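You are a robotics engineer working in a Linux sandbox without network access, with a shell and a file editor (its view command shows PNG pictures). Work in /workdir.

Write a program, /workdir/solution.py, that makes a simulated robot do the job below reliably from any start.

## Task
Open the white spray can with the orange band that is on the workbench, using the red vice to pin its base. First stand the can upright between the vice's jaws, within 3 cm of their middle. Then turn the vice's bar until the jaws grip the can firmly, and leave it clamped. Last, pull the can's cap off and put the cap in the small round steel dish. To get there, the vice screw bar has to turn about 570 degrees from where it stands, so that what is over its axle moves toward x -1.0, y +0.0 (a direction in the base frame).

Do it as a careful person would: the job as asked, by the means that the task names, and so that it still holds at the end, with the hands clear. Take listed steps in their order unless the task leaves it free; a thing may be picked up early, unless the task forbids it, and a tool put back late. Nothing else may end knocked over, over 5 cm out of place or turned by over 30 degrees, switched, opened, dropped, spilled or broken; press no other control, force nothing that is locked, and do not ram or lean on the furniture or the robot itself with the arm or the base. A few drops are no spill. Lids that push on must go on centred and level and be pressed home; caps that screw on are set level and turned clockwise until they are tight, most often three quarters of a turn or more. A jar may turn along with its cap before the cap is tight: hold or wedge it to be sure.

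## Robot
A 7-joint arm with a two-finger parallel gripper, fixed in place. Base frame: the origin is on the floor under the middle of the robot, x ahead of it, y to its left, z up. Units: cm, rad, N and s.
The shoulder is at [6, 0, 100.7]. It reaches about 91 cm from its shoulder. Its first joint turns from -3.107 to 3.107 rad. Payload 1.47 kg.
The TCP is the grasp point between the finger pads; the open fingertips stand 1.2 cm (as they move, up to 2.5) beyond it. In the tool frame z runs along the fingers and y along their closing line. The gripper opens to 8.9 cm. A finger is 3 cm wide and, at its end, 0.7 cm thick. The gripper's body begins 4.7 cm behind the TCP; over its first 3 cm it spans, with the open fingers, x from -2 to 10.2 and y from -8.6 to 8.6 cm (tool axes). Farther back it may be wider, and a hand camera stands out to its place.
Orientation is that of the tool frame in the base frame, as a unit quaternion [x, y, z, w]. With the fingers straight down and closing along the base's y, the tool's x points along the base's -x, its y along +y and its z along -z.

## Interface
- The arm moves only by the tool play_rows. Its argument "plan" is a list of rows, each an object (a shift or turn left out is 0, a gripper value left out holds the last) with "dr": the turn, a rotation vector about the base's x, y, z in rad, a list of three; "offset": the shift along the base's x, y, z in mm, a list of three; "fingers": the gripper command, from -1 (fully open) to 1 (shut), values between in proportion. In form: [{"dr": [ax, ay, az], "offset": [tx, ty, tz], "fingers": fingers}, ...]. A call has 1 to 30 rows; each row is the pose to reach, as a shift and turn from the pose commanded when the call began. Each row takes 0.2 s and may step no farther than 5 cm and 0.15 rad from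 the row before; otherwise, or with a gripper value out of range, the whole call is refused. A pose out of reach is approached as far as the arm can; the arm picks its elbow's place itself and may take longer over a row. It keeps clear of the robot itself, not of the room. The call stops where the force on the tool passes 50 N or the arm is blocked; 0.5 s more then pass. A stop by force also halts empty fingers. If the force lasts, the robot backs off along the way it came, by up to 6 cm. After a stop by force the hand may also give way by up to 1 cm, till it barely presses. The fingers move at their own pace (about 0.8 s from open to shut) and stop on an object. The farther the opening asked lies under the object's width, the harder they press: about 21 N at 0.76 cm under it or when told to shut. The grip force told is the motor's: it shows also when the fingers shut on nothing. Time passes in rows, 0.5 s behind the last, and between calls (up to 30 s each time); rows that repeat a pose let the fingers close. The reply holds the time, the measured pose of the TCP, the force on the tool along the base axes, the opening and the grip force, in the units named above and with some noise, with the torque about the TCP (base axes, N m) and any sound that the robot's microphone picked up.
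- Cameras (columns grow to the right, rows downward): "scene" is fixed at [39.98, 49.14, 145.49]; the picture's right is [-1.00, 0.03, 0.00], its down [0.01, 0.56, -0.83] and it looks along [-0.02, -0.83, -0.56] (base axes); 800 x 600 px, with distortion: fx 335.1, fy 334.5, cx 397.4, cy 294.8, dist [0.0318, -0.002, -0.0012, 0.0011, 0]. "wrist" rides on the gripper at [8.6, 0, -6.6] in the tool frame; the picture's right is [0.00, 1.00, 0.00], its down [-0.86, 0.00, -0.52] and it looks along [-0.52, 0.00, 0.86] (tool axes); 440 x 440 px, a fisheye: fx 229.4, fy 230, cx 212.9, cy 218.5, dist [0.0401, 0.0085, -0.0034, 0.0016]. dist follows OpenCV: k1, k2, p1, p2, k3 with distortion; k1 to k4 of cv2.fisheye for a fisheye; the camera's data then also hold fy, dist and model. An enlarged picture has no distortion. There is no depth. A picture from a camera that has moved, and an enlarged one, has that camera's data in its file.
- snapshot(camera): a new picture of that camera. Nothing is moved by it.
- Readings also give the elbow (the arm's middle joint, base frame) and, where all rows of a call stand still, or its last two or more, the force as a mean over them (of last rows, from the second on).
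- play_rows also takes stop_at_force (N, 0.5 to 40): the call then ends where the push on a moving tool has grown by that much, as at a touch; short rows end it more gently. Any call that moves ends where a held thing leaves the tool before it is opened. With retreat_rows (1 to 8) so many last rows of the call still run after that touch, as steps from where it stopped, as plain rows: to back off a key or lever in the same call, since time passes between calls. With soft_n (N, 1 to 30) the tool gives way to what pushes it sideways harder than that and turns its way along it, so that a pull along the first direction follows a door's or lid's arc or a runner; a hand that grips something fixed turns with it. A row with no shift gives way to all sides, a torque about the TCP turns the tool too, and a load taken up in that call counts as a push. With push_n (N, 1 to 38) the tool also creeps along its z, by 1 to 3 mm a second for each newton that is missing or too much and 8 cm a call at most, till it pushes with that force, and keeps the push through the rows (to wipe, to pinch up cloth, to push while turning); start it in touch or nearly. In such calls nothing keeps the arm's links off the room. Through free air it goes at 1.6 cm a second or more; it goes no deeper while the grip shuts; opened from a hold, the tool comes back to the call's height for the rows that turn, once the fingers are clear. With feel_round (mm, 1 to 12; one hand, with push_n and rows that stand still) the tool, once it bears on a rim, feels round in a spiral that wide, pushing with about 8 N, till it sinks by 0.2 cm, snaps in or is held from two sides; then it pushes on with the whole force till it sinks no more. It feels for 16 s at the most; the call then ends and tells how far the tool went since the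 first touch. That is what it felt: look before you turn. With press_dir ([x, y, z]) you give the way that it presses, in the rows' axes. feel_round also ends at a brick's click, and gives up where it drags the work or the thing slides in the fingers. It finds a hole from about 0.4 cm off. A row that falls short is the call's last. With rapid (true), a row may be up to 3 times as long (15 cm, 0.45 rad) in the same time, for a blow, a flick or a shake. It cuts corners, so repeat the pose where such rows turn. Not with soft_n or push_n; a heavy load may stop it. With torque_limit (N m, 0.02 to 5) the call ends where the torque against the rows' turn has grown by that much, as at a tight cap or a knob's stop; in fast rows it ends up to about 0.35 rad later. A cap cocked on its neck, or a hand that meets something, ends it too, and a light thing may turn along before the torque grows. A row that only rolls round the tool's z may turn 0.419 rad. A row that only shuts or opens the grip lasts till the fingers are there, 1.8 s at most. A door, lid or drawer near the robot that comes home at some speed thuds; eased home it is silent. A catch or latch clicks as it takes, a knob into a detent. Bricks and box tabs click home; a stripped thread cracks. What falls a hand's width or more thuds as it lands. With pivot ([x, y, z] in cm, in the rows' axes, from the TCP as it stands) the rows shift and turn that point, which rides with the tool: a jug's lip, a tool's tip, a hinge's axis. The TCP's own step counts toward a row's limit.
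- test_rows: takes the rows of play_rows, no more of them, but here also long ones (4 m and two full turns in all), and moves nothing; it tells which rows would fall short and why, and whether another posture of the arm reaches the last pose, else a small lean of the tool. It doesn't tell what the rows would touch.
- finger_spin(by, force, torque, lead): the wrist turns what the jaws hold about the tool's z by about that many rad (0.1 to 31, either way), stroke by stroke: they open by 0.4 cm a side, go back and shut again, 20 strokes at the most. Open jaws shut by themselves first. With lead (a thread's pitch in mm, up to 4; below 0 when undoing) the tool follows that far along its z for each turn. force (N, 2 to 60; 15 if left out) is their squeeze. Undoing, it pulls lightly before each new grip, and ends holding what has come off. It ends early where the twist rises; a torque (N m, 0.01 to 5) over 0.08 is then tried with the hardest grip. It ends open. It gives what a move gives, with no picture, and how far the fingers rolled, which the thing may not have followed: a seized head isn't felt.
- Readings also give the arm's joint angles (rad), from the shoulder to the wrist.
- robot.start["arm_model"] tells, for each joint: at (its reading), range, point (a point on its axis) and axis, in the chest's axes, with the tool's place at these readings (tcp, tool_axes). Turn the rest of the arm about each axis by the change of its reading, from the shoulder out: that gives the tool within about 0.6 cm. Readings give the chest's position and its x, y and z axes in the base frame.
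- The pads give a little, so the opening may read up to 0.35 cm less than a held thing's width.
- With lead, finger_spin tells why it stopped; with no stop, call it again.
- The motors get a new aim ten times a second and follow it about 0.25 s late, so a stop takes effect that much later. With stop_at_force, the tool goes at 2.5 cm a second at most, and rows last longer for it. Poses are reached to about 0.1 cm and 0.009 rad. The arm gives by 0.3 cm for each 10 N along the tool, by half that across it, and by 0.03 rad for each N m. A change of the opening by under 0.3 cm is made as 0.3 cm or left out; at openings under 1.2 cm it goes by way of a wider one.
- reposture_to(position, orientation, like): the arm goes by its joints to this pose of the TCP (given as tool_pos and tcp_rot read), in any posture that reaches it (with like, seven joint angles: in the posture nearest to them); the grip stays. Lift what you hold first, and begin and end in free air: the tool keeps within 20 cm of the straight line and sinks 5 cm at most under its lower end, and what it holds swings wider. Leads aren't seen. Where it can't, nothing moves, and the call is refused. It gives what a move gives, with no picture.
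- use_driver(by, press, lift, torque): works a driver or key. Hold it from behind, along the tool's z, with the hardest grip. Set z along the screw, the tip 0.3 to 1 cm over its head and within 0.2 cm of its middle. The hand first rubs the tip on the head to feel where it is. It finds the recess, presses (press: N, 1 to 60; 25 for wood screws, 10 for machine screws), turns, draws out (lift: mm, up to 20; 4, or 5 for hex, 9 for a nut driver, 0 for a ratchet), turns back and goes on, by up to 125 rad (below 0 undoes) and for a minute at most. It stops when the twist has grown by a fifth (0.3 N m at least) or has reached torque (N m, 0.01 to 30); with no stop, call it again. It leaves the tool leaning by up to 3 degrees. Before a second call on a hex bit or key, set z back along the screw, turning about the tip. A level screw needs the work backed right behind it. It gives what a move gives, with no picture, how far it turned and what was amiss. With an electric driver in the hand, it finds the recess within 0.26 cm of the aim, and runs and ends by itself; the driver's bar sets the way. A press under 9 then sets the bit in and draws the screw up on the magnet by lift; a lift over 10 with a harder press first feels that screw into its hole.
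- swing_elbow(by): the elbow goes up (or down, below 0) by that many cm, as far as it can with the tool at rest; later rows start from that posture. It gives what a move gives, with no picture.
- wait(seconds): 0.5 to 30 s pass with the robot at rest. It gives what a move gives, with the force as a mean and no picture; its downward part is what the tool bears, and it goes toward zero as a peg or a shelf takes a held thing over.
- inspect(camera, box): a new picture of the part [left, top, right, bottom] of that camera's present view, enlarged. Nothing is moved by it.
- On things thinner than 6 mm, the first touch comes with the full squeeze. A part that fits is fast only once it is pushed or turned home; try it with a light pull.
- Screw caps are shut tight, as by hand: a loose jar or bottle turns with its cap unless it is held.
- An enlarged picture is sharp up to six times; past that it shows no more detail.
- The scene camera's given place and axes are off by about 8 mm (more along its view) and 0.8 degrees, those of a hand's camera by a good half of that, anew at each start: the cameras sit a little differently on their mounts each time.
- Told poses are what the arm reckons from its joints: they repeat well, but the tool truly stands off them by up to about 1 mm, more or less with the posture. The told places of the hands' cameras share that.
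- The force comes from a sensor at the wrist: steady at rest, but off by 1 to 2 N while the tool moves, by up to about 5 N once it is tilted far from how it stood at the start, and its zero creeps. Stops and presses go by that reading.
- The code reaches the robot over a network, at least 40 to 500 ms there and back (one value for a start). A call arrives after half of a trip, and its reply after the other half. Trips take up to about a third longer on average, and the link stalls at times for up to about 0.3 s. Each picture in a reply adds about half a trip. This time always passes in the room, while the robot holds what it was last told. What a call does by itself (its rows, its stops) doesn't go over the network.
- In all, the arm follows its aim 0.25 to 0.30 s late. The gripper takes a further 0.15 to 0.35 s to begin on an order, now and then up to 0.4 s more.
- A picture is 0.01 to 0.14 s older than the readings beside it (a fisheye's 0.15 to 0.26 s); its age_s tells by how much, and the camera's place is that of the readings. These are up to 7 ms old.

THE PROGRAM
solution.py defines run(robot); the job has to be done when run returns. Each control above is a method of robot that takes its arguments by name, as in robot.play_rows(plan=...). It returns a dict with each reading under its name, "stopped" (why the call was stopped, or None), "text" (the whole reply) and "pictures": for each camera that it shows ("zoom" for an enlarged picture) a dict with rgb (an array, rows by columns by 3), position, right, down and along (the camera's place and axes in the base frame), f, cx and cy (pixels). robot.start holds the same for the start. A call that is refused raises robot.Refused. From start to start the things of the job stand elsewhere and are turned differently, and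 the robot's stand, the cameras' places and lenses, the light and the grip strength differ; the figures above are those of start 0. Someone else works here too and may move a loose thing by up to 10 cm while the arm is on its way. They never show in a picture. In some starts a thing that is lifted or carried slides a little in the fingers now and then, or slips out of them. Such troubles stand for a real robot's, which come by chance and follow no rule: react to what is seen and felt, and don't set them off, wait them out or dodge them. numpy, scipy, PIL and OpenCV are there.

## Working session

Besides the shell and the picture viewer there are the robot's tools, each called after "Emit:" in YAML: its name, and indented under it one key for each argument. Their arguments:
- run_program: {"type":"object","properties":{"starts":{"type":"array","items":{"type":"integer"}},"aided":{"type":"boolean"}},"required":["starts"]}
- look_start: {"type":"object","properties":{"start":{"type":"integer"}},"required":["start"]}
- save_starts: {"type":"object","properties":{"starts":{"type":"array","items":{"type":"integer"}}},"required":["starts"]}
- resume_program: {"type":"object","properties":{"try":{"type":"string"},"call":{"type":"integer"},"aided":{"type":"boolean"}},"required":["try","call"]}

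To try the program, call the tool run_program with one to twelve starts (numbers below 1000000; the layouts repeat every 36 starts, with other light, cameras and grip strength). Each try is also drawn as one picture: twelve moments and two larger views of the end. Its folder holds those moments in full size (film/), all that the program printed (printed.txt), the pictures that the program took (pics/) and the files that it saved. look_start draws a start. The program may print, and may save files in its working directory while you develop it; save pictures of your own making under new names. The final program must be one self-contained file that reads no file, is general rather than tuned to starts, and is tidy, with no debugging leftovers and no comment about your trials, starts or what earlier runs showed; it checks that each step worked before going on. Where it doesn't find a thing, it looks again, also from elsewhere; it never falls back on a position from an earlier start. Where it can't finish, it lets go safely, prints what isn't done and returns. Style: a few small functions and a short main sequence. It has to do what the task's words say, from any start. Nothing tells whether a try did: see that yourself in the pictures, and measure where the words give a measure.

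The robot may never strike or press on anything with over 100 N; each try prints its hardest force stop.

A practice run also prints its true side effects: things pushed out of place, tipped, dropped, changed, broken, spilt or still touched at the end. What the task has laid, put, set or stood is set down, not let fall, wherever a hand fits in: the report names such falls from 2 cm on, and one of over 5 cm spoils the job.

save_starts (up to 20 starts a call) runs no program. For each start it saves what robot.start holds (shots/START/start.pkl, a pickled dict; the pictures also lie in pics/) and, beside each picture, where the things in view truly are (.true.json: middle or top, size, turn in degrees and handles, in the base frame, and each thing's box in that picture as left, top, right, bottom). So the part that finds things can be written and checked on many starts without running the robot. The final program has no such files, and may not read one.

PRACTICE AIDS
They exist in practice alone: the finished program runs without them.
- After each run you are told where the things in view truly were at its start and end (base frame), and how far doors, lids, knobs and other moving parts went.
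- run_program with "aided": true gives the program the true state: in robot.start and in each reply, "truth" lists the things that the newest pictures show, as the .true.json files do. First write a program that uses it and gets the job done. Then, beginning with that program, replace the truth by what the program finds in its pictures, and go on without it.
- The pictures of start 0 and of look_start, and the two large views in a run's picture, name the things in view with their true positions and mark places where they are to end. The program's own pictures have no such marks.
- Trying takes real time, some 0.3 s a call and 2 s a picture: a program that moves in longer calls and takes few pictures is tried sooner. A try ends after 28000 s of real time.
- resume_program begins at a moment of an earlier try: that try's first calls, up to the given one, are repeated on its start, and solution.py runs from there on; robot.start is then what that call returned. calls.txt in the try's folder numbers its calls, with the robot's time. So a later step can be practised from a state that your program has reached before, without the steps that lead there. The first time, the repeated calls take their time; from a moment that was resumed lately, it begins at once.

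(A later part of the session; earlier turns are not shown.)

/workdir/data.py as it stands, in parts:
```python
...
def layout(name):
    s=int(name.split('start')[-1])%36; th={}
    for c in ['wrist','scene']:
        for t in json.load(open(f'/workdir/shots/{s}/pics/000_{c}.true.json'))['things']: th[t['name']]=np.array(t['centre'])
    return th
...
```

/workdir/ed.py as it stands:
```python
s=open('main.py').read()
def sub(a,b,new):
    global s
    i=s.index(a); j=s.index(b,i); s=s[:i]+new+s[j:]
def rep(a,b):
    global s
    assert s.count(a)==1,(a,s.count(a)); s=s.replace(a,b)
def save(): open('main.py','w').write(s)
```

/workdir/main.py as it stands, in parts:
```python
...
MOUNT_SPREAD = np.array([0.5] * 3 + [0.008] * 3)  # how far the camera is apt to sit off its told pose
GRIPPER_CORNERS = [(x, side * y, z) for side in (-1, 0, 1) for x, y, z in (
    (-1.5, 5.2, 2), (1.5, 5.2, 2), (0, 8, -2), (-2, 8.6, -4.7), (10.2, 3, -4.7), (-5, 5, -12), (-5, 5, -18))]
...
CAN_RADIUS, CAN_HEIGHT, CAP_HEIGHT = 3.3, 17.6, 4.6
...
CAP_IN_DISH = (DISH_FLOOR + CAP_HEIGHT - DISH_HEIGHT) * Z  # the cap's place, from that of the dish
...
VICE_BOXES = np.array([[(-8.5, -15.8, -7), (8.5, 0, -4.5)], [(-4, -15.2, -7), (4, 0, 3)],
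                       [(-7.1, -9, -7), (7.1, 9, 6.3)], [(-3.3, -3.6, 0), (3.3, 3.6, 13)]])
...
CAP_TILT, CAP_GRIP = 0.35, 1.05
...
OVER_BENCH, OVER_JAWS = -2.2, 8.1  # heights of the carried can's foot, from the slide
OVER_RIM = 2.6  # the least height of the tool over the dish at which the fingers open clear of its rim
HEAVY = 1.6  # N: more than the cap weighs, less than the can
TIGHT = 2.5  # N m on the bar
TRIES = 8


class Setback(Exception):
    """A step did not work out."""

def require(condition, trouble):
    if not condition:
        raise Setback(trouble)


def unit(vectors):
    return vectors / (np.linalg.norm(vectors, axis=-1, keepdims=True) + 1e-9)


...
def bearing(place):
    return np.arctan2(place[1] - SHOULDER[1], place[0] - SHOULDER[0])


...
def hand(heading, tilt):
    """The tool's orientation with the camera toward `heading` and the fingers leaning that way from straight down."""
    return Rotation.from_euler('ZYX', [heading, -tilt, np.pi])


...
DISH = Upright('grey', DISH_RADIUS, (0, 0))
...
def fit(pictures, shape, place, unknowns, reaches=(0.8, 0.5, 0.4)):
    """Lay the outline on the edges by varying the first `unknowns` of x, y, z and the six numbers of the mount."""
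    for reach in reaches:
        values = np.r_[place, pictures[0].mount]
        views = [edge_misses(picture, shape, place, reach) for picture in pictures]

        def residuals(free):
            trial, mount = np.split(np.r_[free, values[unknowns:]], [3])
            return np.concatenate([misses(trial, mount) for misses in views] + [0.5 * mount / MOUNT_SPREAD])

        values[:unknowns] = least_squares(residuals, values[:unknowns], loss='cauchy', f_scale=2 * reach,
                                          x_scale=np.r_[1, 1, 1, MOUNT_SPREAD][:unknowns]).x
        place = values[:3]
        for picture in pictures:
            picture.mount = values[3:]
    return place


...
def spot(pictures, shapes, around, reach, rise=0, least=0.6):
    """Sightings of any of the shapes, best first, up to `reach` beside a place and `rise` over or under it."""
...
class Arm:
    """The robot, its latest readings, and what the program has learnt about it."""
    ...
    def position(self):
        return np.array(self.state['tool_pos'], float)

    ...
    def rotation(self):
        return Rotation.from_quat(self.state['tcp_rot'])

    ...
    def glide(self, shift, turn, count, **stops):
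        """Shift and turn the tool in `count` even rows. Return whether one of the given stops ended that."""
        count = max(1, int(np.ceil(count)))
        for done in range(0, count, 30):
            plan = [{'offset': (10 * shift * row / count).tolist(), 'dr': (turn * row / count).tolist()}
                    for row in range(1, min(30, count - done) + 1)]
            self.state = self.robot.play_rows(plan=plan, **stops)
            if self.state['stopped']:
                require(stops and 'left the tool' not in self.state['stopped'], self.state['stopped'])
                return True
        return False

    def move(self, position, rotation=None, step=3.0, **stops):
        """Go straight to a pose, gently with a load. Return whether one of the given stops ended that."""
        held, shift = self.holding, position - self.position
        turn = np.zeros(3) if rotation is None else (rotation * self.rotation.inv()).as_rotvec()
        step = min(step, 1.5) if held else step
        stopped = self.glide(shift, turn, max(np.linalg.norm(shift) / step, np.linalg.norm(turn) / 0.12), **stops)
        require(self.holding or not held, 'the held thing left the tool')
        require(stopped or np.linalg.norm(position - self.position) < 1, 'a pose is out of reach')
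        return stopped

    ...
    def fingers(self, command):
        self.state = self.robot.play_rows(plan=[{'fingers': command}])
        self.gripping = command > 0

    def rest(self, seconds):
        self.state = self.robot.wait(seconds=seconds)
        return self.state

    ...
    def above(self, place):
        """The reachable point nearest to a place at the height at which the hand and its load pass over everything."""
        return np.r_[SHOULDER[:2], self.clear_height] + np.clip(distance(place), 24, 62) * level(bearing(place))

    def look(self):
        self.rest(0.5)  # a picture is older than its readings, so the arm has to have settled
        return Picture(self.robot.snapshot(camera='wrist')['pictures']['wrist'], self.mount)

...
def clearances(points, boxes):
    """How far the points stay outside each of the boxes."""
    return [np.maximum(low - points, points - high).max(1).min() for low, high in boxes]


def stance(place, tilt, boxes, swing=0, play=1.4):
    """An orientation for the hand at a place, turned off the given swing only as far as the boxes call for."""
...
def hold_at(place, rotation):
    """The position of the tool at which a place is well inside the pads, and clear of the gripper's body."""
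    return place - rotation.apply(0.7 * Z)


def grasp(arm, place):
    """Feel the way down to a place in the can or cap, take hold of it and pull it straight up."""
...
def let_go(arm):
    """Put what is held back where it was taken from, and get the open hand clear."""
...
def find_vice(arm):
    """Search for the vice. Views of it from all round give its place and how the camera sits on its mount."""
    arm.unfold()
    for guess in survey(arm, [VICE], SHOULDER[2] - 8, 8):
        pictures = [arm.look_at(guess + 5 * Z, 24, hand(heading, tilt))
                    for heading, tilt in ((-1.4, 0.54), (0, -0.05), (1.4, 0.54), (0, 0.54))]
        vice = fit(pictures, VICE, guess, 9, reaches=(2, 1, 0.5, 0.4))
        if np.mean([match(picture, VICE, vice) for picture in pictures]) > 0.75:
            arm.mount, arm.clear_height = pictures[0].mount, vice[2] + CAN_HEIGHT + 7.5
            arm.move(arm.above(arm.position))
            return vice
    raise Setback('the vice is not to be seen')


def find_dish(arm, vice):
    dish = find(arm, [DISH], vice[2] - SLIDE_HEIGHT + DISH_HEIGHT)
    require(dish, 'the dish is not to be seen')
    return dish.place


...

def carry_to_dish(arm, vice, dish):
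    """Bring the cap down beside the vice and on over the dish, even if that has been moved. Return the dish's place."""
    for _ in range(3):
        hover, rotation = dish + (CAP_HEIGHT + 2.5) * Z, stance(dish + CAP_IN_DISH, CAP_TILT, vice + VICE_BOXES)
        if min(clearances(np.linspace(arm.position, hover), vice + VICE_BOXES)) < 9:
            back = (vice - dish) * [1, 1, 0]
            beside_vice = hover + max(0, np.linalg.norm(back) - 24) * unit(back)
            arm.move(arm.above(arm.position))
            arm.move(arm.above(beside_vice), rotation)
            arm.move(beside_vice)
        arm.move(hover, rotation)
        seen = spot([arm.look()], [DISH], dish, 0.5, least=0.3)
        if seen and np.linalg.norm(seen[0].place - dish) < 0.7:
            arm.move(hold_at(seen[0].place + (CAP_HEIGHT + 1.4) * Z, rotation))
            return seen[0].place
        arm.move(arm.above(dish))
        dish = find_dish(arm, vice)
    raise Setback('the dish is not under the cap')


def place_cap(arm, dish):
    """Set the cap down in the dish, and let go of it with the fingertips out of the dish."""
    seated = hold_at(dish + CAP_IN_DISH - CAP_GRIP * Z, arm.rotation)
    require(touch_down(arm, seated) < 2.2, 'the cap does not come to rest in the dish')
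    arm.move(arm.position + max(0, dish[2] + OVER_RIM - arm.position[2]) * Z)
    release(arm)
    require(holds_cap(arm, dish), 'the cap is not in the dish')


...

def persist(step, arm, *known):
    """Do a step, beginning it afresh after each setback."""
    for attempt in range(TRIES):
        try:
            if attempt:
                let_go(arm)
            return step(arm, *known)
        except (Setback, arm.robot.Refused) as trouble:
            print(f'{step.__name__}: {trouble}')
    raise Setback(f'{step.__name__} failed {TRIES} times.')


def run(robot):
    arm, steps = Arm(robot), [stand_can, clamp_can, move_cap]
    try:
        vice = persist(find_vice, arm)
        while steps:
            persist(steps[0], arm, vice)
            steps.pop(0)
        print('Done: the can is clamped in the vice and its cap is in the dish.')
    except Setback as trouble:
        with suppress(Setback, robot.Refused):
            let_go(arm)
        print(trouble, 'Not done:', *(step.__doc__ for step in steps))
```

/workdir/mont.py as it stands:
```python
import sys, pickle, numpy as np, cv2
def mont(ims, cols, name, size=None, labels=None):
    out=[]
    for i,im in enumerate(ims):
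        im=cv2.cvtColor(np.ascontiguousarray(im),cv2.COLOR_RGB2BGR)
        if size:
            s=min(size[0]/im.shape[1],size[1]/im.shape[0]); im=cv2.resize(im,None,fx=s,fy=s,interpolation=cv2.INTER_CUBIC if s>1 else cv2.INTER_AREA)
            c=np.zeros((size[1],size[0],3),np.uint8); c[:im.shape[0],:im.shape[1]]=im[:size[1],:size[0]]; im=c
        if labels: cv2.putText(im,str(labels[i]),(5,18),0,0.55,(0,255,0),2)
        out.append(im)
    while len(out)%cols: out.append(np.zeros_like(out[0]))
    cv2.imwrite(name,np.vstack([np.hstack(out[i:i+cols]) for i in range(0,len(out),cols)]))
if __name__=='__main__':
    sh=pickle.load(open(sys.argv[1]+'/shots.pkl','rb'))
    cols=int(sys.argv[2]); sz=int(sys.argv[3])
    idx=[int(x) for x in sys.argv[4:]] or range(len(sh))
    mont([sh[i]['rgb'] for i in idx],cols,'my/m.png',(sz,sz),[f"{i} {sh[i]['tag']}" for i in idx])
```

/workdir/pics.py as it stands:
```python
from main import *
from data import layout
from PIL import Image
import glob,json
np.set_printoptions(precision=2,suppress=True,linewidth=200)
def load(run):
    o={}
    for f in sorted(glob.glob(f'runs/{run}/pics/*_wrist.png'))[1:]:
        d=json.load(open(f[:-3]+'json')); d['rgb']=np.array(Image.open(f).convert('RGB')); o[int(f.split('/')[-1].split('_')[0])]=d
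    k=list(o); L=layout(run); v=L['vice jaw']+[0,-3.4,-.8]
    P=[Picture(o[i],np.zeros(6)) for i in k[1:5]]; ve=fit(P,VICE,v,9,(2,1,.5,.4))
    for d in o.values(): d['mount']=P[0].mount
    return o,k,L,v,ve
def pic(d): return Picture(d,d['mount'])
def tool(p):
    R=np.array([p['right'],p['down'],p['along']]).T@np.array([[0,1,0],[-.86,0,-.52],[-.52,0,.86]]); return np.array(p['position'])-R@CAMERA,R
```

Emit:
run_program:
  starts: [144,145,146,147,148,149,150,151,152,153,154,155]

```text
start 144: the program ran to its end; ended at 318 s after 180 calls; force stops 0; side effects: none; picture: runs/030_start144/film.png
truly, at the start (base frame, cm): brake cleaner can middle [51.4, -34.4, 96.1], turned -91.0 degrees; vice jaw middle [52.0, -2.8, 95.0], slid to 7.2 (shut 0.0, open 8.0); vice screw bar middle [52.0, 4.7, 92.6], turned to 4320.0 degrees (shut 0.0, open 200.0); sample dish middle [35.4, -23.4, 89.1], turned -68.0 degrees; lid middle [51.4, -34.4, 103.3], turned -91.0 degrees
truly, at the end (base frame, cm): brake cleaner can middle [52.2, -6.7, 102.3], turned -63.0 degrees; vice jaw middle [52.0, -3.7, 95.0], slid to 6.26 (shut 0.0, open 8.0); vice screw bar middle [52.0, 3.8, 92.6], turned to 3753.3 degrees (shut 0.0, open 200.0); sample dish middle [35.4, -23.4, 89.1], turned -68.0 degrees; lid middle [35.5, -23.5, 90.7], turned -94.0 degrees
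truly, parts that move: vice jaw slides from 0 (shut) to 80 (open) mm: 72 at the start, 62.6 to 72 on the way, 62.6 at the end; vice screw bar turns from 0 (shut) to 200 (open) degrees: 4320 at the start, 3753.3 to 4320 on the way, 3753.3 at the end; keys drawer slides from 0 (shut) to 408 (open) mm: 0 at the start, 0 to 0 on the way, 0 at the end; springs drawer slides from 0 (shut) to 408 (open) mm: 0 at the start, 0 to 0 on the way, 0 at the end
stand_can: the can has slid far down in the fingers
Done: the can is clamped in the vice and its cap is in the dish.

start 145: the program ran to its end; ended at 262 s after 154 calls; force stops 0; side effects: none; picture: runs/030_start145/film.png
truly, at the start (base frame, cm): brake cleaner can middle [47.0, -33.0, 96.1], turned 0.0 degrees; vice jaw middle [47.0, 2.2, 95.0], slid to 7.2 (shut 0.0, open 8.0); vice screw bar middle [47.0, 9.7, 92.6], turned to 4320.0 degrees (shut 0.0, open 200.0); sample dish middle [46.6, -22.1, 89.1], turned -173.0 degrees; lid middle [47.0, -33.0, 103.3], turned 0.0 degrees
truly, at the end (base frame, cm): brake cleaner can middle [47.1, -1.7, 102.3], turned 45.0 degrees; vice jaw middle [47.0, 1.3, 95.0], slid to 6.26 (shut 0.0, open 8.0); vice screw bar middle [47.0, 8.8, 92.6], turned to 3753.9 degrees (shut 0.0, open 200.0); sample dish middle [46.6, -22.1, 89.1], turned -173.0 degrees; lid middle [46.7, -22.3, 90.7], turned -7.0 degrees
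truly, parts that move: vice jaw slides from 0 (shut) to 80 (open) mm: 72 at the start, 62.6 to 72 on the way, 62.6 at the end; vice screw bar turns from 0 (shut) to 200 (open) degrees: 4320 at the start, 3753.9 to 4320 on the way, 3753.9 at the end; keys drawer slides from 0 (shut) to 408 (open) mm: 0 at the start, 0 to 0 on the way, 0 at the end; springs drawer slides from 0 (shut) to 408 (open) mm: 0 at the start, 0 to 0 on the way, 0 at the end; inserts drawer slides from 0 (shut) to 408 (open) mm: 0 at the start, 0 to 0 on the way, 0 at the end
Done: the can is clamped in the vice and its cap is in the dish.

start 146: the program ran to its end; ended at 299 s after 144 calls; force stops 0; side effects: none; picture: runs/030_start146/film.png
truly, at the start (base frame, cm): brake cleaner can middle [57.0, -38.0, 96.1], turned 0.0 degrees; vice jaw middle [57.0, -2.8, 95.0], slid to 7.2 (shut 0.0, open 8.0); vice screw bar middle [57.0, 4.7, 92.6], turned to 4320.0 degrees (shut 0.0, open 200.0); sample dish middle [40.8, -54.2, 89.1], turned -127.0 degrees
truly, at the end (base frame, cm): brake cleaner can middle [57.2, -6.7, 102.3], turned 27.0 degrees; vice jaw middle [57.0, -3.7, 95.0], slid to 6.26 (shut 0.0, open 8.0); vice screw bar middle [57.0, 3.8, 92.6], turned to 3753.7 degrees (shut 0.0, open 200.0); sample dish middle [40.8, -54.2, 89.1], turned -127.0 degrees; lid middle [40.9, -54.3, 90.7], turned -23.0 degrees; bottom left small parts cabinet drawer middle [-0.4, -81.0, 132.9], slid to 0.0 (shut 0.0, open 12.5); third left small parts cabinet drawer middle [-0.4, -81.0, 140.2], slid to 0.0 (shut 0.0, open 12.5)
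truly, parts that move: vice jaw slides from 0 (shut) to 80 (open) mm: 72 at the start, 62.6 to 72 on the way, 62.6 at the end; vice screw bar turns from 0 (shut) to 200 (open) degrees: 4320 at the start, 3753.7 to 4320 on the way, 3753.7 at the end; keys drawer slides from 0 (shut) to 408 (open) mm: 0 at the start, 0 to 0 on the way, 0 at the end; springs drawer slides from 0 (shut) to 408 (open) mm: 0 at the start, 0 to 0 on the way, 0 at the end; bottom left small parts cabinet drawer slides from 0 (shut) to 125 (open) mm: 0 at the start, 0 to 0 on the way, 0 at the end; third left small parts cabinet drawer slides from 0 (shut) to 125 (open) mm: 0 at the start, 0 to 0 on the way, 0 at the end
Done: the can is clamped in the vice and its cap is in the dish.

start 147: the program ran to its end; ended at 256 s after 151 calls; force stops 0; side effects: none; picture: runs/030_start147/film.png
truly, at the start (base frame, cm): brake cleaner can middle [47.0, -43.0, 96.1], turned 0.0 degrees; vice jaw middle [47.0, -7.8, 95.0], slid to 7.2 (shut 0.0, open 8.0); vice screw bar middle [47.0, -0.3, 92.6], turned to 4320.0 degrees (shut 0.0, open 200.0); sample dish middle [33.5, -32.6, 89.1], turned 0.0 degrees; lid middle [47.0, -43.0, 103.3], turned 0.0 degrees
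truly, at the end (base frame, cm): brake cleaner can middle [47.1, -11.7, 102.3], turned 27.0 degrees; vice jaw middle [47.0, -8.7, 95.0], slid to 6.26 (shut 0.0, open 8.0); vice screw bar middle [47.0, -1.2, 92.6], turned to 3753.3 degrees (shut 0.0, open 200.0); sample dish middle [33.5, -32.6, 89.1], turned 0.0 degrees; lid middle [33.7, -32.8, 90.7], turned -16.0 degrees
truly, parts that move: vice jaw slides from 0 (shut) to 80 (open) mm: 72 at the start, 62.6 to 72 on the way, 62.6 at the end; vice screw bar turns from 0 (shut) to 200 (open) degrees: 4320 at the start, 3753.3 to 4320 on the way, 3753.3 at the end; keys drawer slides from 0 (shut) to 408 (open) mm: 0 at the start, 0 to 0 on the way, 0 at the end; springs drawer slides from 0 (shut) to 408 (open) mm: 0 at the start, 0 to 0 on the way, 0 at the end
Done: the can is clamped in the vice and its cap is in the dish.

start 148: the program ran to its end; ended at 268 s after 154 calls; force stops 0; side effects: none; picture: runs/030_start148/film.png
truly, at the start (base frame, cm): brake cleaner can middle [47.0, -33.0, 96.1], turned 0.0 degrees; vice jaw middle [47.0, 2.2, 95.0], slid to 7.2 (shut 0.0, open 8.0); vice screw bar middle [47.0, 9.7, 92.6], turned to 4320.0 degrees (shut 0.0, open 200.0); sample dish middle [29.4, -16.3, 89.1], turned 127.0 degrees
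truly, at the end (base frame, cm): brake cleaner can middle [47.2, -1.7, 102.3], turned 45.0 degrees; vice jaw middle [47.0, 1.3, 95.0], slid to 6.26 (shut 0.0, open 8.0); vice screw bar middle [47.0, 8.8, 92.6], turned to 3753.7 degrees (shut 0.0, open 200.0); sample dish middle [29.4, -16.3, 89.1], turned 127.0 degrees; lid middle [29.6, -16.5, 90.7], turned 21.0 degrees
truly, parts that move: vice jaw slides from 0 (shut) to 80 (open) mm: 72 at the start, 62.6 to 72 on the way, 62.6 at the end; vice screw bar turns from 0 (shut) to 200 (open) degrees: 4320 at the start, 3753.7 to 4320 on the way, 3753.7 at the end; keys drawer slides from 0 (shut) to 408 (open) mm: 0 at the start, 0 to 0 on the way, 0 at the end; springs drawer slides from 0 (shut) to 408 (open) mm: 0 at the start, 0 to 0 on the way, 0 at the end
Done: the can is clamped in the vice and its cap is in the dish.

start 149: the program ran to its end; ended at 307 s after 152 calls; force stops 0; side effects: none; picture: runs/030_start149/film.png
truly, at the start (base frame, cm): brake cleaner can middle [47.0, -33.0, 96.1], turned 0.0 degrees; vice jaw middle [47.0, 2.2, 95.0], slid to 7.2 (shut 0.0, open 8.0); vice screw bar middle [47.0, 9.7, 92.6], turned to 4320.0 degrees (shut 0.0, open 200.0); sample dish middle [32.2, -49.1, 89.1], turned -72.0 degrees; lid middle [47.0, -33.0, 103.3], turned 0.0 degrees
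truly, at the end (base frame, cm): brake cleaner can middle [47.2, -1.7, 102.3], turned 45.0 degrees; vice jaw middle [47.0, 1.3, 95.0], slid to 6.26 (shut 0.0, open 8.0); vice screw bar middle [47.0, 8.8, 92.6], turned to 3754.3 degrees (shut 0.0, open 200.0); sample dish middle [32.2, -49.1, 89.1], turned -72.0 degrees; lid middle [32.3, -49.2, 90.7], turned -15.0 degrees; bottom left small parts cabinet drawer middle [-10.4, -76.0, 132.9], slid to 0.0 (shut 0.0, open 12.5); third left small parts cabinet drawer middle [-10.4, -76.0, 140.2], slid to 0.0 (shut 0.0, open 12.5)
truly, parts that move: vice jaw slides from 0 (shut) to 80 (open) mm: 72 at the start, 62.6 to 72 on the way, 62.6 at the end; vice screw bar turns from 0 (shut) to 200 (open) degrees: 4320 at the start, 3754.3 to 4320 on the way, 3754.3 at the end; keys drawer slides from 0 (shut) to 408 (open) mm: 0 at the start, 0 to 0 on the way, 0 at the end; springs drawer slides from 0 (shut) to 408 (open) mm: 0 at the start, 0 to 0 on the way, 0 at the end; bottom left small parts cabinet drawer slides from 0 (shut) to 125 (open) mm: 0 at the start, 0 to 0 on the way, 0 at the end; third left small parts cabinet drawer slides from 0 (shut) to 125 (open) mm: 0 at the start, 0 to 0 on the way, 0 at the end
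Done: the can is clamped in the vice and its cap is in the dish.

start 150: the program crashed; ended at 3188 s after 1763 calls; force stops 0; side effects: lubricant can/cap on the floor; picture: runs/030_start150/film.png
truly, at the start (base frame, cm): brake cleaner can middle [47.0, -33.0, 96.1], turned 0.0 degrees; vice jaw middle [47.0, 2.2, 95.0], slid to 7.2 (shut 0.0, open 8.0); vice screw bar middle [47.0, 9.7, 92.6], turned to 4320.0 degrees (shut 0.0, open 200.0); sample dish middle [33.9, -43.5, 89.1], turned -169.0 degrees
truly, at the end (base frame, cm): brake cleaner can middle [47.2, -1.7, 102.3], turned 45.0 degrees; vice jaw middle [47.0, 1.3, 95.0], slid to 6.26 (shut 0.0, open 8.0); vice screw bar middle [47.0, 8.8, 92.6], turned to 3753.8 degrees (shut 0.0, open 200.0); sample dish middle [33.9, -43.5, 89.1], turned -169.0 degrees; workshop rag middle [59.8, -61.2, 88.1], its own corners [[72.0, -50.9, 88.1], [50.3, -48.9, 88.1], [48.1, -70.8, 88.2], [69.8, -72.9, 88.2]], 100% lying open
truly, parts that move: vice jaw slides from 0 (shut) to 80 (open) mm: 72 at the start, 62.6 to 72 on the way, 62.6 at the end; vice screw bar turns from 0 (shut) to 200 (open) degrees: 4320 at the start, 3753.8 to 4320 on the way, 3753.8 at the end; keys drawer slides from 0 (shut) to 408 (open) mm: 0 at the start, 0 to 0 on the way, 0 at the end; springs drawer slides from 0 (shut) to 408 (open) mm: 0 at the start, 0 to 0 on the way, 0 at the end; bottom left small parts cabinet drawer slides from 0 (shut) to 125 (open) mm: 0 at the start, 0 to 0 on the way, 0 at the end; top tool cabinet drawer slides from 0 (shut) to 375 (open) mm: 0 at the start, 0 to 0 on the way, 0 at the end
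move_cap: stopped in row 14: the held thing left the tool; the commanded pose is now the measured one
move_cap: the cap is not to be seen
move_cap: the cap is not to be seen
move_cap: the cap is not to be seen
move_cap: the cap is not to be seen
move_cap: the cap is not to be seen
move_cap: the cap is not to be seen
Traceback (most recent call last):
  File "solution.py", line 704, in run
    persist(steps[0], arm, vice)
    ~~~~~~~^^^^^^^^^^^^^^^^^^^^^
  File "solution.py", line 693, in persist
    return step(arm, *known)
  File "solution.py", line 683, in move_cap
    take_cap(arm, vice, dish, on_can[0] if on_can else None)
    ~~~~~~~~^^^^^^^^^^^^^^^^^^^^^^^^^^^^^^^^^^^^^^^^^^^^^^^^
  File "solution.py", line 643, in take_cap
    cap = find(arm, LYING_CAPS, bench + CAN_RADIUS)
  File "solution.py", line 452, in find
    for guess in survey(arm, shapes, height, rise):
                 ~~~~~~^^^^^^^^^^^^^^^^^^^^^^^^^^^
  File "solution.py", line 446, in survey
    sightings = spot([picture], shapes, np.r_[picture.eye[:2], height], 35, rise, least=0.55)
  File "solution.py", line 255, in spot
    share = min(match(picture, shape, place) for picture in pictures)
  File "solution.py", line 255, in <genexpr>
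    share = min(match(picture, shape, place) for picture in pictures)
                ~~~~~^^^^^^^^^^^^^^^^^^^^^^^
  File "solution.py", line 201, in match
    return np.mean(abs(find_edges(picture, shape, place, 2 * tolerance)[2]) < tolerance)
                       ~~~~~~~~~~^^^^^^^^^^^^^^^^^^^^^^^^^^^^^^^^^^^^^^
  File "solution.py", line 192, in find_edges
    profiles = picture.sample(shape.colour, points[:, None] + shifts[:, None] * normals[:, None])
                                                              ~~~~~~~~~~~~~~~~^~~~~~~~~~~~~~~~~~
numpy._core._exceptions._ArrayMemoryError: Unable to allocate 10.0 GiB for an array with shape (36, 12457823, 3) and data type float64

start 151: the program ran to its end; ended at 285 s after 134 calls; force stops 0; side effects: none; picture: runs/030_start151/film.png
truly, at the start (base frame, cm): brake cleaner can middle [50.4, -29.1, 96.1], turned 92.0 degrees; vice jaw middle [52.0, -2.8, 95.0], slid to 7.2 (shut 0.0, open 8.0); vice screw bar middle [52.0, 4.7, 92.6], turned to 4320.0 degrees (shut 0.0, open 200.0); sample dish middle [37.1, -18.1, 89.1], turned -53.0 degrees; lid middle [50.4, -29.1, 103.3], turned 92.0 degrees
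truly, at the end (base frame, cm): brake cleaner can middle [52.2, -6.7, 102.3], turned 117.0 degrees; vice jaw middle [52.0, -3.7, 95.0], slid to 6.26 (shut 0.0, open 8.0); vice screw bar middle [52.0, 3.8, 92.6], turned to 3753.3 degrees (shut 0.0, open 200.0); sample dish middle [37.1, -18.1, 89.1], turned -53.0 degrees; lid middle [37.2, -18.2, 90.7], turned 95.0 degrees
truly, parts that move: vice jaw slides from 0 (shut) to 80 (open) mm: 72 at the start, 62.6 to 72 on the way, 62.6 at the end; vice screw bar turns from 0 (shut) to 200 (open) degrees: 4320 at the start, 3753.3 to 4320 on the way, 3753.3 at the end; keys drawer slides from 0 (shut) to 408 (open) mm: 0 at the start, 0 to 0 on the way, 0 at the end; springs drawer slides from 0 (shut) to 408 (open) mm: 0 at the start, 0 to 0 on the way, 0 at the end
Done: the can is clamped in the vice and its cap is in the dish.

start 152: the program ran to its end; ended at 267 s after 155 calls; force stops 0; side effects: none; picture: runs/030_start152/film.png
truly, at the start (base frame, cm): brake cleaner can middle [52.0, -38.0, 96.1], turned 0.0 degrees; vice jaw middle [52.0, -2.8, 95.0], slid to 7.2 (shut 0.0, open 8.0); vice screw bar middle [52.0, 4.7, 92.6], turned to 4320.0 degrees (shut 0.0, open 200.0); sample dish middle [42.2, -50.3, 89.1], turned -170.0 degrees
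truly, at the end (base frame, cm): brake cleaner can middle [52.0, -6.7, 102.3], turned 27.0 degrees; vice jaw middle [52.0, -3.7, 95.0], slid to 6.26 (shut 0.0, open 8.0); vice screw bar middle [52.0, 3.8, 92.6], turned to 3753.6 degrees (shut 0.0, open 200.0); sample dish middle [42.2, -50.3, 89.1], turned -170.0 degrees; lid middle [42.2, -50.4, 90.7], turned -20.0 degrees
truly, parts that move: vice jaw slides from 0 (shut) to 80 (open) mm: 72 at the start, 62.6 to 72 on the way, 62.6 at the end; vice screw bar turns from 0 (shut) to 200 (open) degrees: 4320 at the start, 3753.6 to 4320 on the way, 3753.6 at the end; keys drawer slides from 0 (shut) to 408 (open) mm: 0 at the start, 0 to 0 on the way, 0 at the end; springs drawer slides from 0 (shut) to 408 (open) mm: 0 at the start, 0 to 0 on the way, 0 at the end
Done: the can is clamped in the vice and its cap is in the dish.

start 153: the program ran to its end; ended at 258 s after 148 calls; force stops 0; side effects: none; picture: runs/030_start153/film.png
truly, at the start (base frame, cm): brake cleaner can middle [47.0, -43.0, 96.1], turned 0.0 degrees; vice jaw middle [47.0, -7.8, 95.0], slid to 7.2 (shut 0.0, open 8.0); vice screw bar middle [47.0, -0.3, 92.6], turned to 4320.0 degrees (shut 0.0, open 200.0); sample dish middle [35.8, -36.2, 89.1], turned -168.0 degrees; lid middle [47.0, -43.0, 103.3], turned 0.0 degrees
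truly, at the end (base frame, cm): brake cleaner can middle [47.2, -11.7, 102.3], turned 27.0 degrees; vice jaw middle [47.0, -8.7, 95.0], slid to 6.26 (shut 0.0, open 8.0); vice screw bar middle [47.0, -1.2, 92.6], turned to 3753.9 degrees (shut 0.0, open 200.0); sample dish middle [35.8, -36.2, 89.1], turned -168.0 degrees; lid middle [36.0, -36.3, 90.7], turned -8.0 degrees
truly, parts that move: vice jaw slides from 0 (shut) to 80 (open) mm: 72 at the start, 62.6 to 72 on the way, 62.6 at the end; vice screw bar turns from 0 (shut) to 200 (open) degrees: 4320 at the start, 3753.9 to 4320 on the way, 3753.9 at the end; keys drawer slides from 0 (shut) to 408 (open) mm: 0 at the start, 0 to 0 on the way, 0 at the end; springs drawer slides from 0 (shut) to 408 (open) mm: 0 at the start, 0 to 0 on the way, 0 at the end
Done: the can is clamped in the vice and its cap is in the dish.

start 154: the program ran to its end; ended at 250 s after 140 calls; force stops 0; side effects: none; picture: runs/030_start154/film.png
truly, at the start (base frame, cm): brake cleaner can middle [57.0, -43.0, 96.1], turned 0.0 degrees; vice jaw middle [57.0, -7.8, 95.0], slid to 7.2 (shut 0.0, open 8.0); vice screw bar middle [57.0, -0.3, 92.6], turned to 4320.0 degrees (shut 0.0, open 200.0); sample dish middle [40.5, -48.2, 89.1], turned -114.0 degrees
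truly, at the end (base frame, cm): brake cleaner can middle [57.1, -11.7, 102.3], turned 27.0 degrees; vice jaw middle [57.0, -8.7, 95.0], slid to 6.26 (shut 0.0, open 8.0); vice screw bar middle [57.0, -1.2, 92.6], turned to 3753.5 degrees (shut 0.0, open 200.0); sample dish middle [40.5, -48.2, 89.1], turned -114.0 degrees; lid middle [40.7, -48.3, 90.7], turned -20.0 degrees
truly, parts that move: vice jaw slides from 0 (shut) to 80 (open) mm: 72 at the start, 62.6 to 72 on the way, 62.6 at the end; vice screw bar turns from 0 (shut) to 200 (open) degrees: 4320 at the start, 3753.5 to 4320 on the way, 3753.5 at the end; keys drawer slides from 0 (shut) to 408 (open) mm: 0 at the start, 0 to 0 on the way, 0 at the end; springs drawer slides from 0 (shut) to 408 (open) mm: 0 at the start, 0 to 0 on the way, 0 at the end
Done: the can is clamped in the vice and its cap is in the dish.

start 155: the program ran to its end; ended at 270 s after 155 calls; force stops 0; side effects: none; picture: runs/030_start155/film.png
truly, at the start (base frame, cm): brake cleaner can middle [52.0, -33.0, 96.1], turned 0.0 degrees; vice jaw middle [52.0, 2.2, 95.0], slid to 7.2 (shut 0.0, open 8.0); vice screw bar middle [52.0, 9.7, 92.6], turned to 4320.0 degrees (shut 0.0, open 200.0); sample dish middle [38.0, -16.7, 89.1], turned -67.0 degrees
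truly, at the end (base frame, cm): brake cleaner can middle [52.1, -1.7, 102.3], turned 27.0 degrees; vice jaw middle [52.0, 1.3, 95.0], slid to 6.26 (shut 0.0, open 8.0); vice screw bar middle [52.0, 8.8, 92.6], turned to 3753.7 degrees (shut 0.0, open 200.0); sample dish middle [38.0, -16.7, 89.1], turned -67.0 degrees; lid middle [38.0, -16.8, 90.7], turned 2.0 degrees
truly, parts that move: vice jaw slides from 0 (shut) to 80 (open) mm: 72 at the start, 62.6 to 72 on the way, 62.6 at the end; vice screw bar turns from 0 (shut) to 200 (open) degrees: 4320 at the start, 3753.6 to 4320 on the way, 3753.7 at the end; keys drawer slides from 0 (shut) to 408 (open) mm: 0 at the start, 0 to 0 on the way, 0 at the end; springs drawer slides from 0 (shut) to 408 (open) mm: 0 at the start, 0 to 0 on the way, 0 at the end
Done: the can is clamped in the vice and its cap is in the dish.
```

```bash
cd /workdir && cat > t15.py <<'EOF'
from pics import *
from mont import mont
import sys
fs=sorted(glob.glob('runs/030_start150/pics/*_wrist.png'),key=lambda f:int(f.split('/')[-1].split('_')[0]))[18:27]
ims=[];lab=[]
for f in fs:
    d=json.load(open(f[:-3]+'json')); print(f[-14:],tool(d)[0]); ims.append(np.array(Image.open(f).convert('RGB'))); lab.append(f[-13:-10])
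mont(ims[1:7],3,'my/m.png',(440,440),lab[1:7])
EOF
python3 t15.py; sed -n 118,150p runs/030_start150/calls.txt | sed 's/ s / /; s/play_rows/P/' | tr '\n' ';'
```

```text
/147_wrist.png [ 40.9  -32.08 119.3 ]
/151_wrist.png [ 20.63 -45.03 119.32]
/154_wrist.png [ 41.07  -1.11 119.35]
/158_wrist.png [ 46.82  -1.75 116.27]
/176_wrist.png [ 42.49 -24.95 119.36]
/180_wrist.png [ 40.79 -32.06 119.34]
/183_wrist.png [ 20.63 -45.09 119.31]
/186_wrist.png [ 41.13  -1.13 119.36]
/190_wrist.png [ 40.72 -32.07 119.28]
118 222.6 wait;119 222.7 snapshot;120 225.4 P;121 226.5 wait;122 226.7 snapshot;123 231.0 P;124 232.1 wait;125 232.3 snapshot;126 233.8 P;127 234.9 P;128 236.1 wait;129 236.2 snapshot;130 237.3 P;131 239.0 wait;132 241.3 P;133 243.5 P;134 246.2 P;135 247.6 P;136 251.5 P;137 255.1 P;138 256.7 wait;139 258.9 P;140 262.0 P;141 263.0 P;142 264.3 P;143 265.9 P;144 267.0 wait;145 267.2 snapshot;146 269.0 P;147 270.2 wait;148 270.4 snapshot;149 273.1 P;150 274.3 wait;
```

View /workdir/my/m.png

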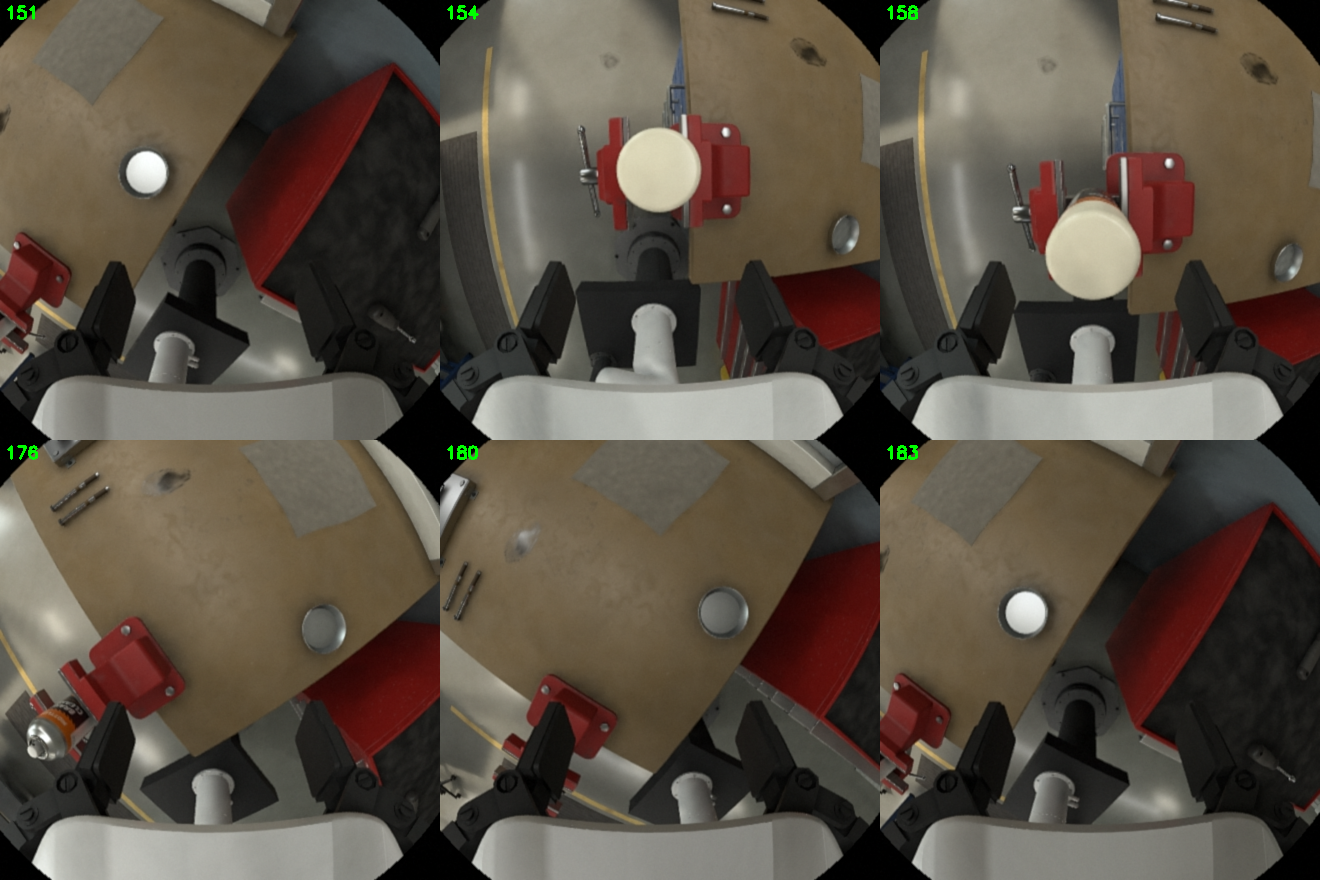

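```bash
cd /workdir && cat > e8.py <<'EOF'
from ed import *
rep('''        values[:unknowns] = least_squares(residuals, values[:unknowns], loss='cauchy', f_scale=2 * reach,
                                          x_scale=np.r_[1, 1, 1, MOUNT_SPREAD][:unknowns]).x
        place = values[:3]
''','''        values[:unknowns] = least_squares(residuals, values[:unknowns], loss='cauchy', f_scale=2 * reach,
                                          x_scale=np.r_[1, 1, 1, MOUNT_SPREAD][:unknowns]).x
        place = np.clip(values[:3], place - 10, place + 10)  # too few edges would let the outline run off
''')
save()
EOF
python3 e8.py && cp main.py main_v8.py && cat > griptest.py <<'EOF'

def lid(robot):
    t = robot.snapshot(camera='wrist')['truth']
    return next((np.array(x['centre']) for x in t if x['name'] == 'lid'), None)
def _run(robot):
    arm = Arm(robot); vice = np.array(VICE_AT); arm.clear_height = vice[2] + 25.1
    home = vice + [6, -32, 0]; home[2] = 92.6
    for n in range(CYCLES):
        depth = DEPTHS[n % len(DEPTHS)]
        c = lid(robot)
        if c is None or (n and abs(c[2] - 90.3) > 0.3): print('lost', c); break
        top = c + 2.3 * Z; rot = hand(bearing(top), CAP_TILT)
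        try:
            arm.move(hold_at(top, rot) + 4 * Z, rot); grasp(arm, top - depth * Z)
            low = hold_at(home - depth * Z, rot)
            if n == 0:
                arm.move(arm.above(arm.position)); arm.move(arm.above(home)); arm.move(low + 5 * Z)
            else:
                for d in ((0, 0, 5), (5, -10, 5), (-5, -10, 5), (-5, 5, 5), (0, 0, 5)): arm.move(low + d)
            c = lid(robot)
            print(n, depth, 'offset', c + (2.3 - depth) * Z - arm.position - arm.rotation.apply(0.7 * Z))
            arm.move(low - Z, step=0.3, stop_at_force=3.5)
        except Setback as e:
            print(n, depth, str(e)[:50])
        arm.fingers(-1); arm.move(np.r_[arm.position[:2], 104]); arm.rest(1)
EOF
cat > mk2.py <<'EOF'
import sys
from pics import *
run,wrap,extra=sys.argv[1:4]
v=layout(run)['vice jaw']+[0,-3.4,-.8]
open('solution.py','w').write(open('main.py').read()+open('devwrap.py').read()+f"\nVICE_AT={v.tolist()}\n{extra}\n"+open(wrap).read())
EOF
rm -rf runs/030_start150/pics; python3 mk2.py 030_start150 griptest.py "CYCLES=30; DEPTHS=[2.8]" && python3 -c "import solution; print('ok')"
```

```text
ok
```

Emit:
resume_program:
  try: "030_start150"
  call: 125
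  aided: true

```text
start 150: the program ran to its end; ended at 565 s after 169 calls; force stops 0; side effects: none; picture: runs/031_start150/film.png
truly, at the start (base frame, cm): brake cleaner can middle [47.0, -33.0, 96.1], turned 0.0 degrees; vice jaw middle [47.0, 2.2, 95.0], slid to 7.2 (shut 0.0, open 8.0); vice screw bar middle [47.0, 9.7, 92.6], turned to 4320.0 degrees (shut 0.0, open 200.0); sample dish middle [33.9, -43.5, 89.1], turned -169.0 degrees
truly, at the end (base frame, cm): brake cleaner can middle [47.2, -1.7, 102.3], turned 45.0 degrees; vice jaw middle [47.0, 1.3, 95.0], slid to 6.26 (shut 0.0, open 8.0); vice screw bar middle [47.0, 8.8, 92.6], turned to 3753.8 degrees (shut 0.0, open 200.0); sample dish middle [33.9, -43.5, 89.1], turned -169.0 degrees; lid middle [48.2, -36.0, 91.3], turned -124.0 degrees; workshop rag middle [59.8, -61.2, 88.1], its own corners [[72.0, -50.9, 88.1], [50.3, -48.9, 88.1], [48.1, -70.8, 88.2], [69.8, -72.9, 88.2]], 100% lying open; keys drawer middle [60.0, -29.4, 75.2], slid to 0.0 (shut 0.0, open 40.8); long ejector pin middle [80.2, -20.0, 88.7], turned -5.0 degrees; long ejector pin middle [84.8, -20.0, 88.7], turned -4.0 degrees; springs drawer middle [60.0, -29.4, 63.6], slid to 0.0 (shut 0.0, open 40.8)
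truly, parts that move: vice jaw slides from 0 (shut) to 80 (open) mm: 72 at the start, 62.6 to 72 on the way, 62.6 at the end; vice screw bar turns from 0 (shut) to 200 (open) degrees: 4320 at the start, 3753.8 to 4320 on the way, 3753.8 at the end; keys drawer slides from 0 (shut) to 408 (open) mm: 0 at the start, 0 to 0 on the way, 0 at the end; springs drawer slides from 0 (shut) to 408 (open) mm: 0 at the start, 0 to 0 on the way, 0 at the end; inserts drawer slides from 0 (shut) to 408 (open) mm: 0 at the start, 0 to 0 on the way, 0 at the end
0 2.8 stopped in row 12: the held thing left the tool; t
1 2.8 stopped in row 1: the held thing left the tool; th
2 2.8 offset [-0.09 -0.03 -0.05]
3 2.8 offset [-0.01 -0.05 -0.07]
4 2.8 stopped in row 7: the held thing left the tool; th
5 2.8 offset [-0.3   0.16  0.34]
6 2.8 offset [-0.08 -0.01 -0.02]
7 2.8 stopped in row 6: the held thing left the tool; th
8 2.8 stopped in row 8: the held thing left the tool; th
9 2.8 stopped in row 5: the held thing left the tool; th
10 2.8 offset [-0.08 -0.01  0.05]
11 2.8 offset [ 0.05 -0.05  0.03]
12 2.8 stopped in row 6: the held thing left the tool; th
lost [ 48.2 -36.   91.3]
```

```bash
cd /workdir && cat > e9.py <<'EOF'
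from ed import *
rep('"""Go straight to a pose, gently with a load. Return', '"""Go straight to a pose. Return')
rep("        step = min(step, 1.5) if held else step\n", "")
rep("TRIES = 8\n", "TRIES, SEARCHES = 12, 3  # for each step\n")
rep('''def require(condition, trouble):
    if not condition:
        raise Setback(trouble)
''','''class Missing(Setback):
    """A thing was searched for in vain."""


def require(condition, trouble, kind=Setback):
    if not condition:
        raise kind(trouble)
''')
rep("raise Setback('the vice is not to be seen')", "raise Missing('the vice is not to be seen')")
for t in ('dish','can','cap'): rep(f"'the {t} is not to be seen')", f"'the {t} is not to be seen', Missing)")
sub('def persist(', 'def run(', '''def persist(step, arm, *known):
    """Do a step, beginning it afresh after each setback."""
    troubles = []
    while len(troubles) < TRIES and troubles.count(Missing) < SEARCHES:
        try:
            if troubles:
                let_go(arm)
            return step(arm, *known)
        except (Setback, arm.robot.Refused) as trouble:
            print(f'{step.__name__}: {trouble}')
            troubles.append(type(trouble))
    raise Setback(f'{step.__name__} failed {len(troubles)} times.')


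''')
sub('def carry_to_dish(', 'def place_cap(', '''def carry_to_dish(arm, vice, dish):
    """Bring the cap down beside the vice and on over the dish, even if that has been moved. Return the dish's place."""
    for _ in range(3):
        rotation = stance(dish + CAP_IN_DISH, CAP_TILT, vice + VICE_BOXES)
        hover = hold_at(dish + (OVER_DISH + CAP_HEIGHT - CAP_GRIP) * Z, rotation)
        if min(clearances(np.linspace(arm.position, hover), vice + VICE_BOXES)) < 9:
            back = (vice - dish) * [1, 1, 0]
            beside_vice = hover + max(0, np.linalg.norm(back) - 24) * unit(back)
            arm.move(arm.above(arm.position))
            arm.move(arm.above(beside_vice), rotation)
            arm.move(beside_vice)
        arm.move(hover, rotation)
        seen = spot([arm.look()], [DISH], dish, 0.5, least=0.3)
        if seen and np.linalg.norm(seen[0].place - dish) < 0.7:
            return seen[0].place
        arm.move(arm.above(dish))
        dish = find_dish(arm, vice)
    raise Setback('the dish is not under the cap')


''')
rep("OVER_RIM = 2.6  # the least height of the tool over the dish at which the fingers open clear of its rim\n",
    "OVER_DISH = 1.4  # the height of the carried cap's edge, from the rim of the dish\nOPEN_HEIGHT = 2.6  # the least height of the tool, from that rim, at which the fingers open clear of it\n")
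rep("dish[2] + OVER_RIM", "dish[2] + OPEN_HEIGHT")
save()
EOF
python3 e9.py && grep -n "touch_down(arm, seated)" main.py; python3 - <<'EOF'
from main import *
from data import layout
np.set_printoptions(precision=1,suppress=True)
o=[]
for s in range(36):
    L=layout(f'000_start{s}'); vice=L['vice jaw']+[0,-3.4,-.8]; dish=L['sample dish']+[0,0,1.2]
    rotation = stance(dish + CAP_IN_DISH, CAP_TILT, vice + VICE_BOXES)
    hover = hold_at(dish + (OVER_DISH + CAP_HEIGHT - CAP_GRIP) * Z, rotation)
    back = (vice - dish) * [1, 1, 0]; b = hover + max(0, np.linalg.norm(back) - 24) * unit(back)
    start=vice+[-.25,-.47,21.2]
    o.append((round(min(clearances(b+rotation.apply(GRIPPER_CORNERS),vice+VICE_BOXES)),1),round(min(clearances(np.linspace(start+2*Z,hover),vice+VICE_BOXES)),1)))
print(np.array(o).T)
EOF
```

```text
675:    require(touch_down(arm, seated) < 2.2, 'the cap does not come to rest in the dish')
[[4.8 2.3 2.4 2.9 4.8 2.4 2.4 3.6 2.4 0.9 1.3 2.8 0.6 2.4 2.4 2.3 0.8 2.4
  2.4 2.4 4.8 3.2 2.7 2.4 2.4 1.4 2.4 2.4 1.8 2.4 3.7 1.8 2.4 5.5 1.2 1.5]
 [2.7 2.2 6.3 3.6 3.  6.3 5.8 2.4 5.8 4.1 5.4 2.4 4.6 6.3 2.2 5.7 4.5 6.3
  6.3 6.  3.2 2.3 4.1 5.8 5.9 5.4 6.3 5.9 5.4 5.8 3.6 4.8 6.3 3.2 5.3 5.4]]
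```

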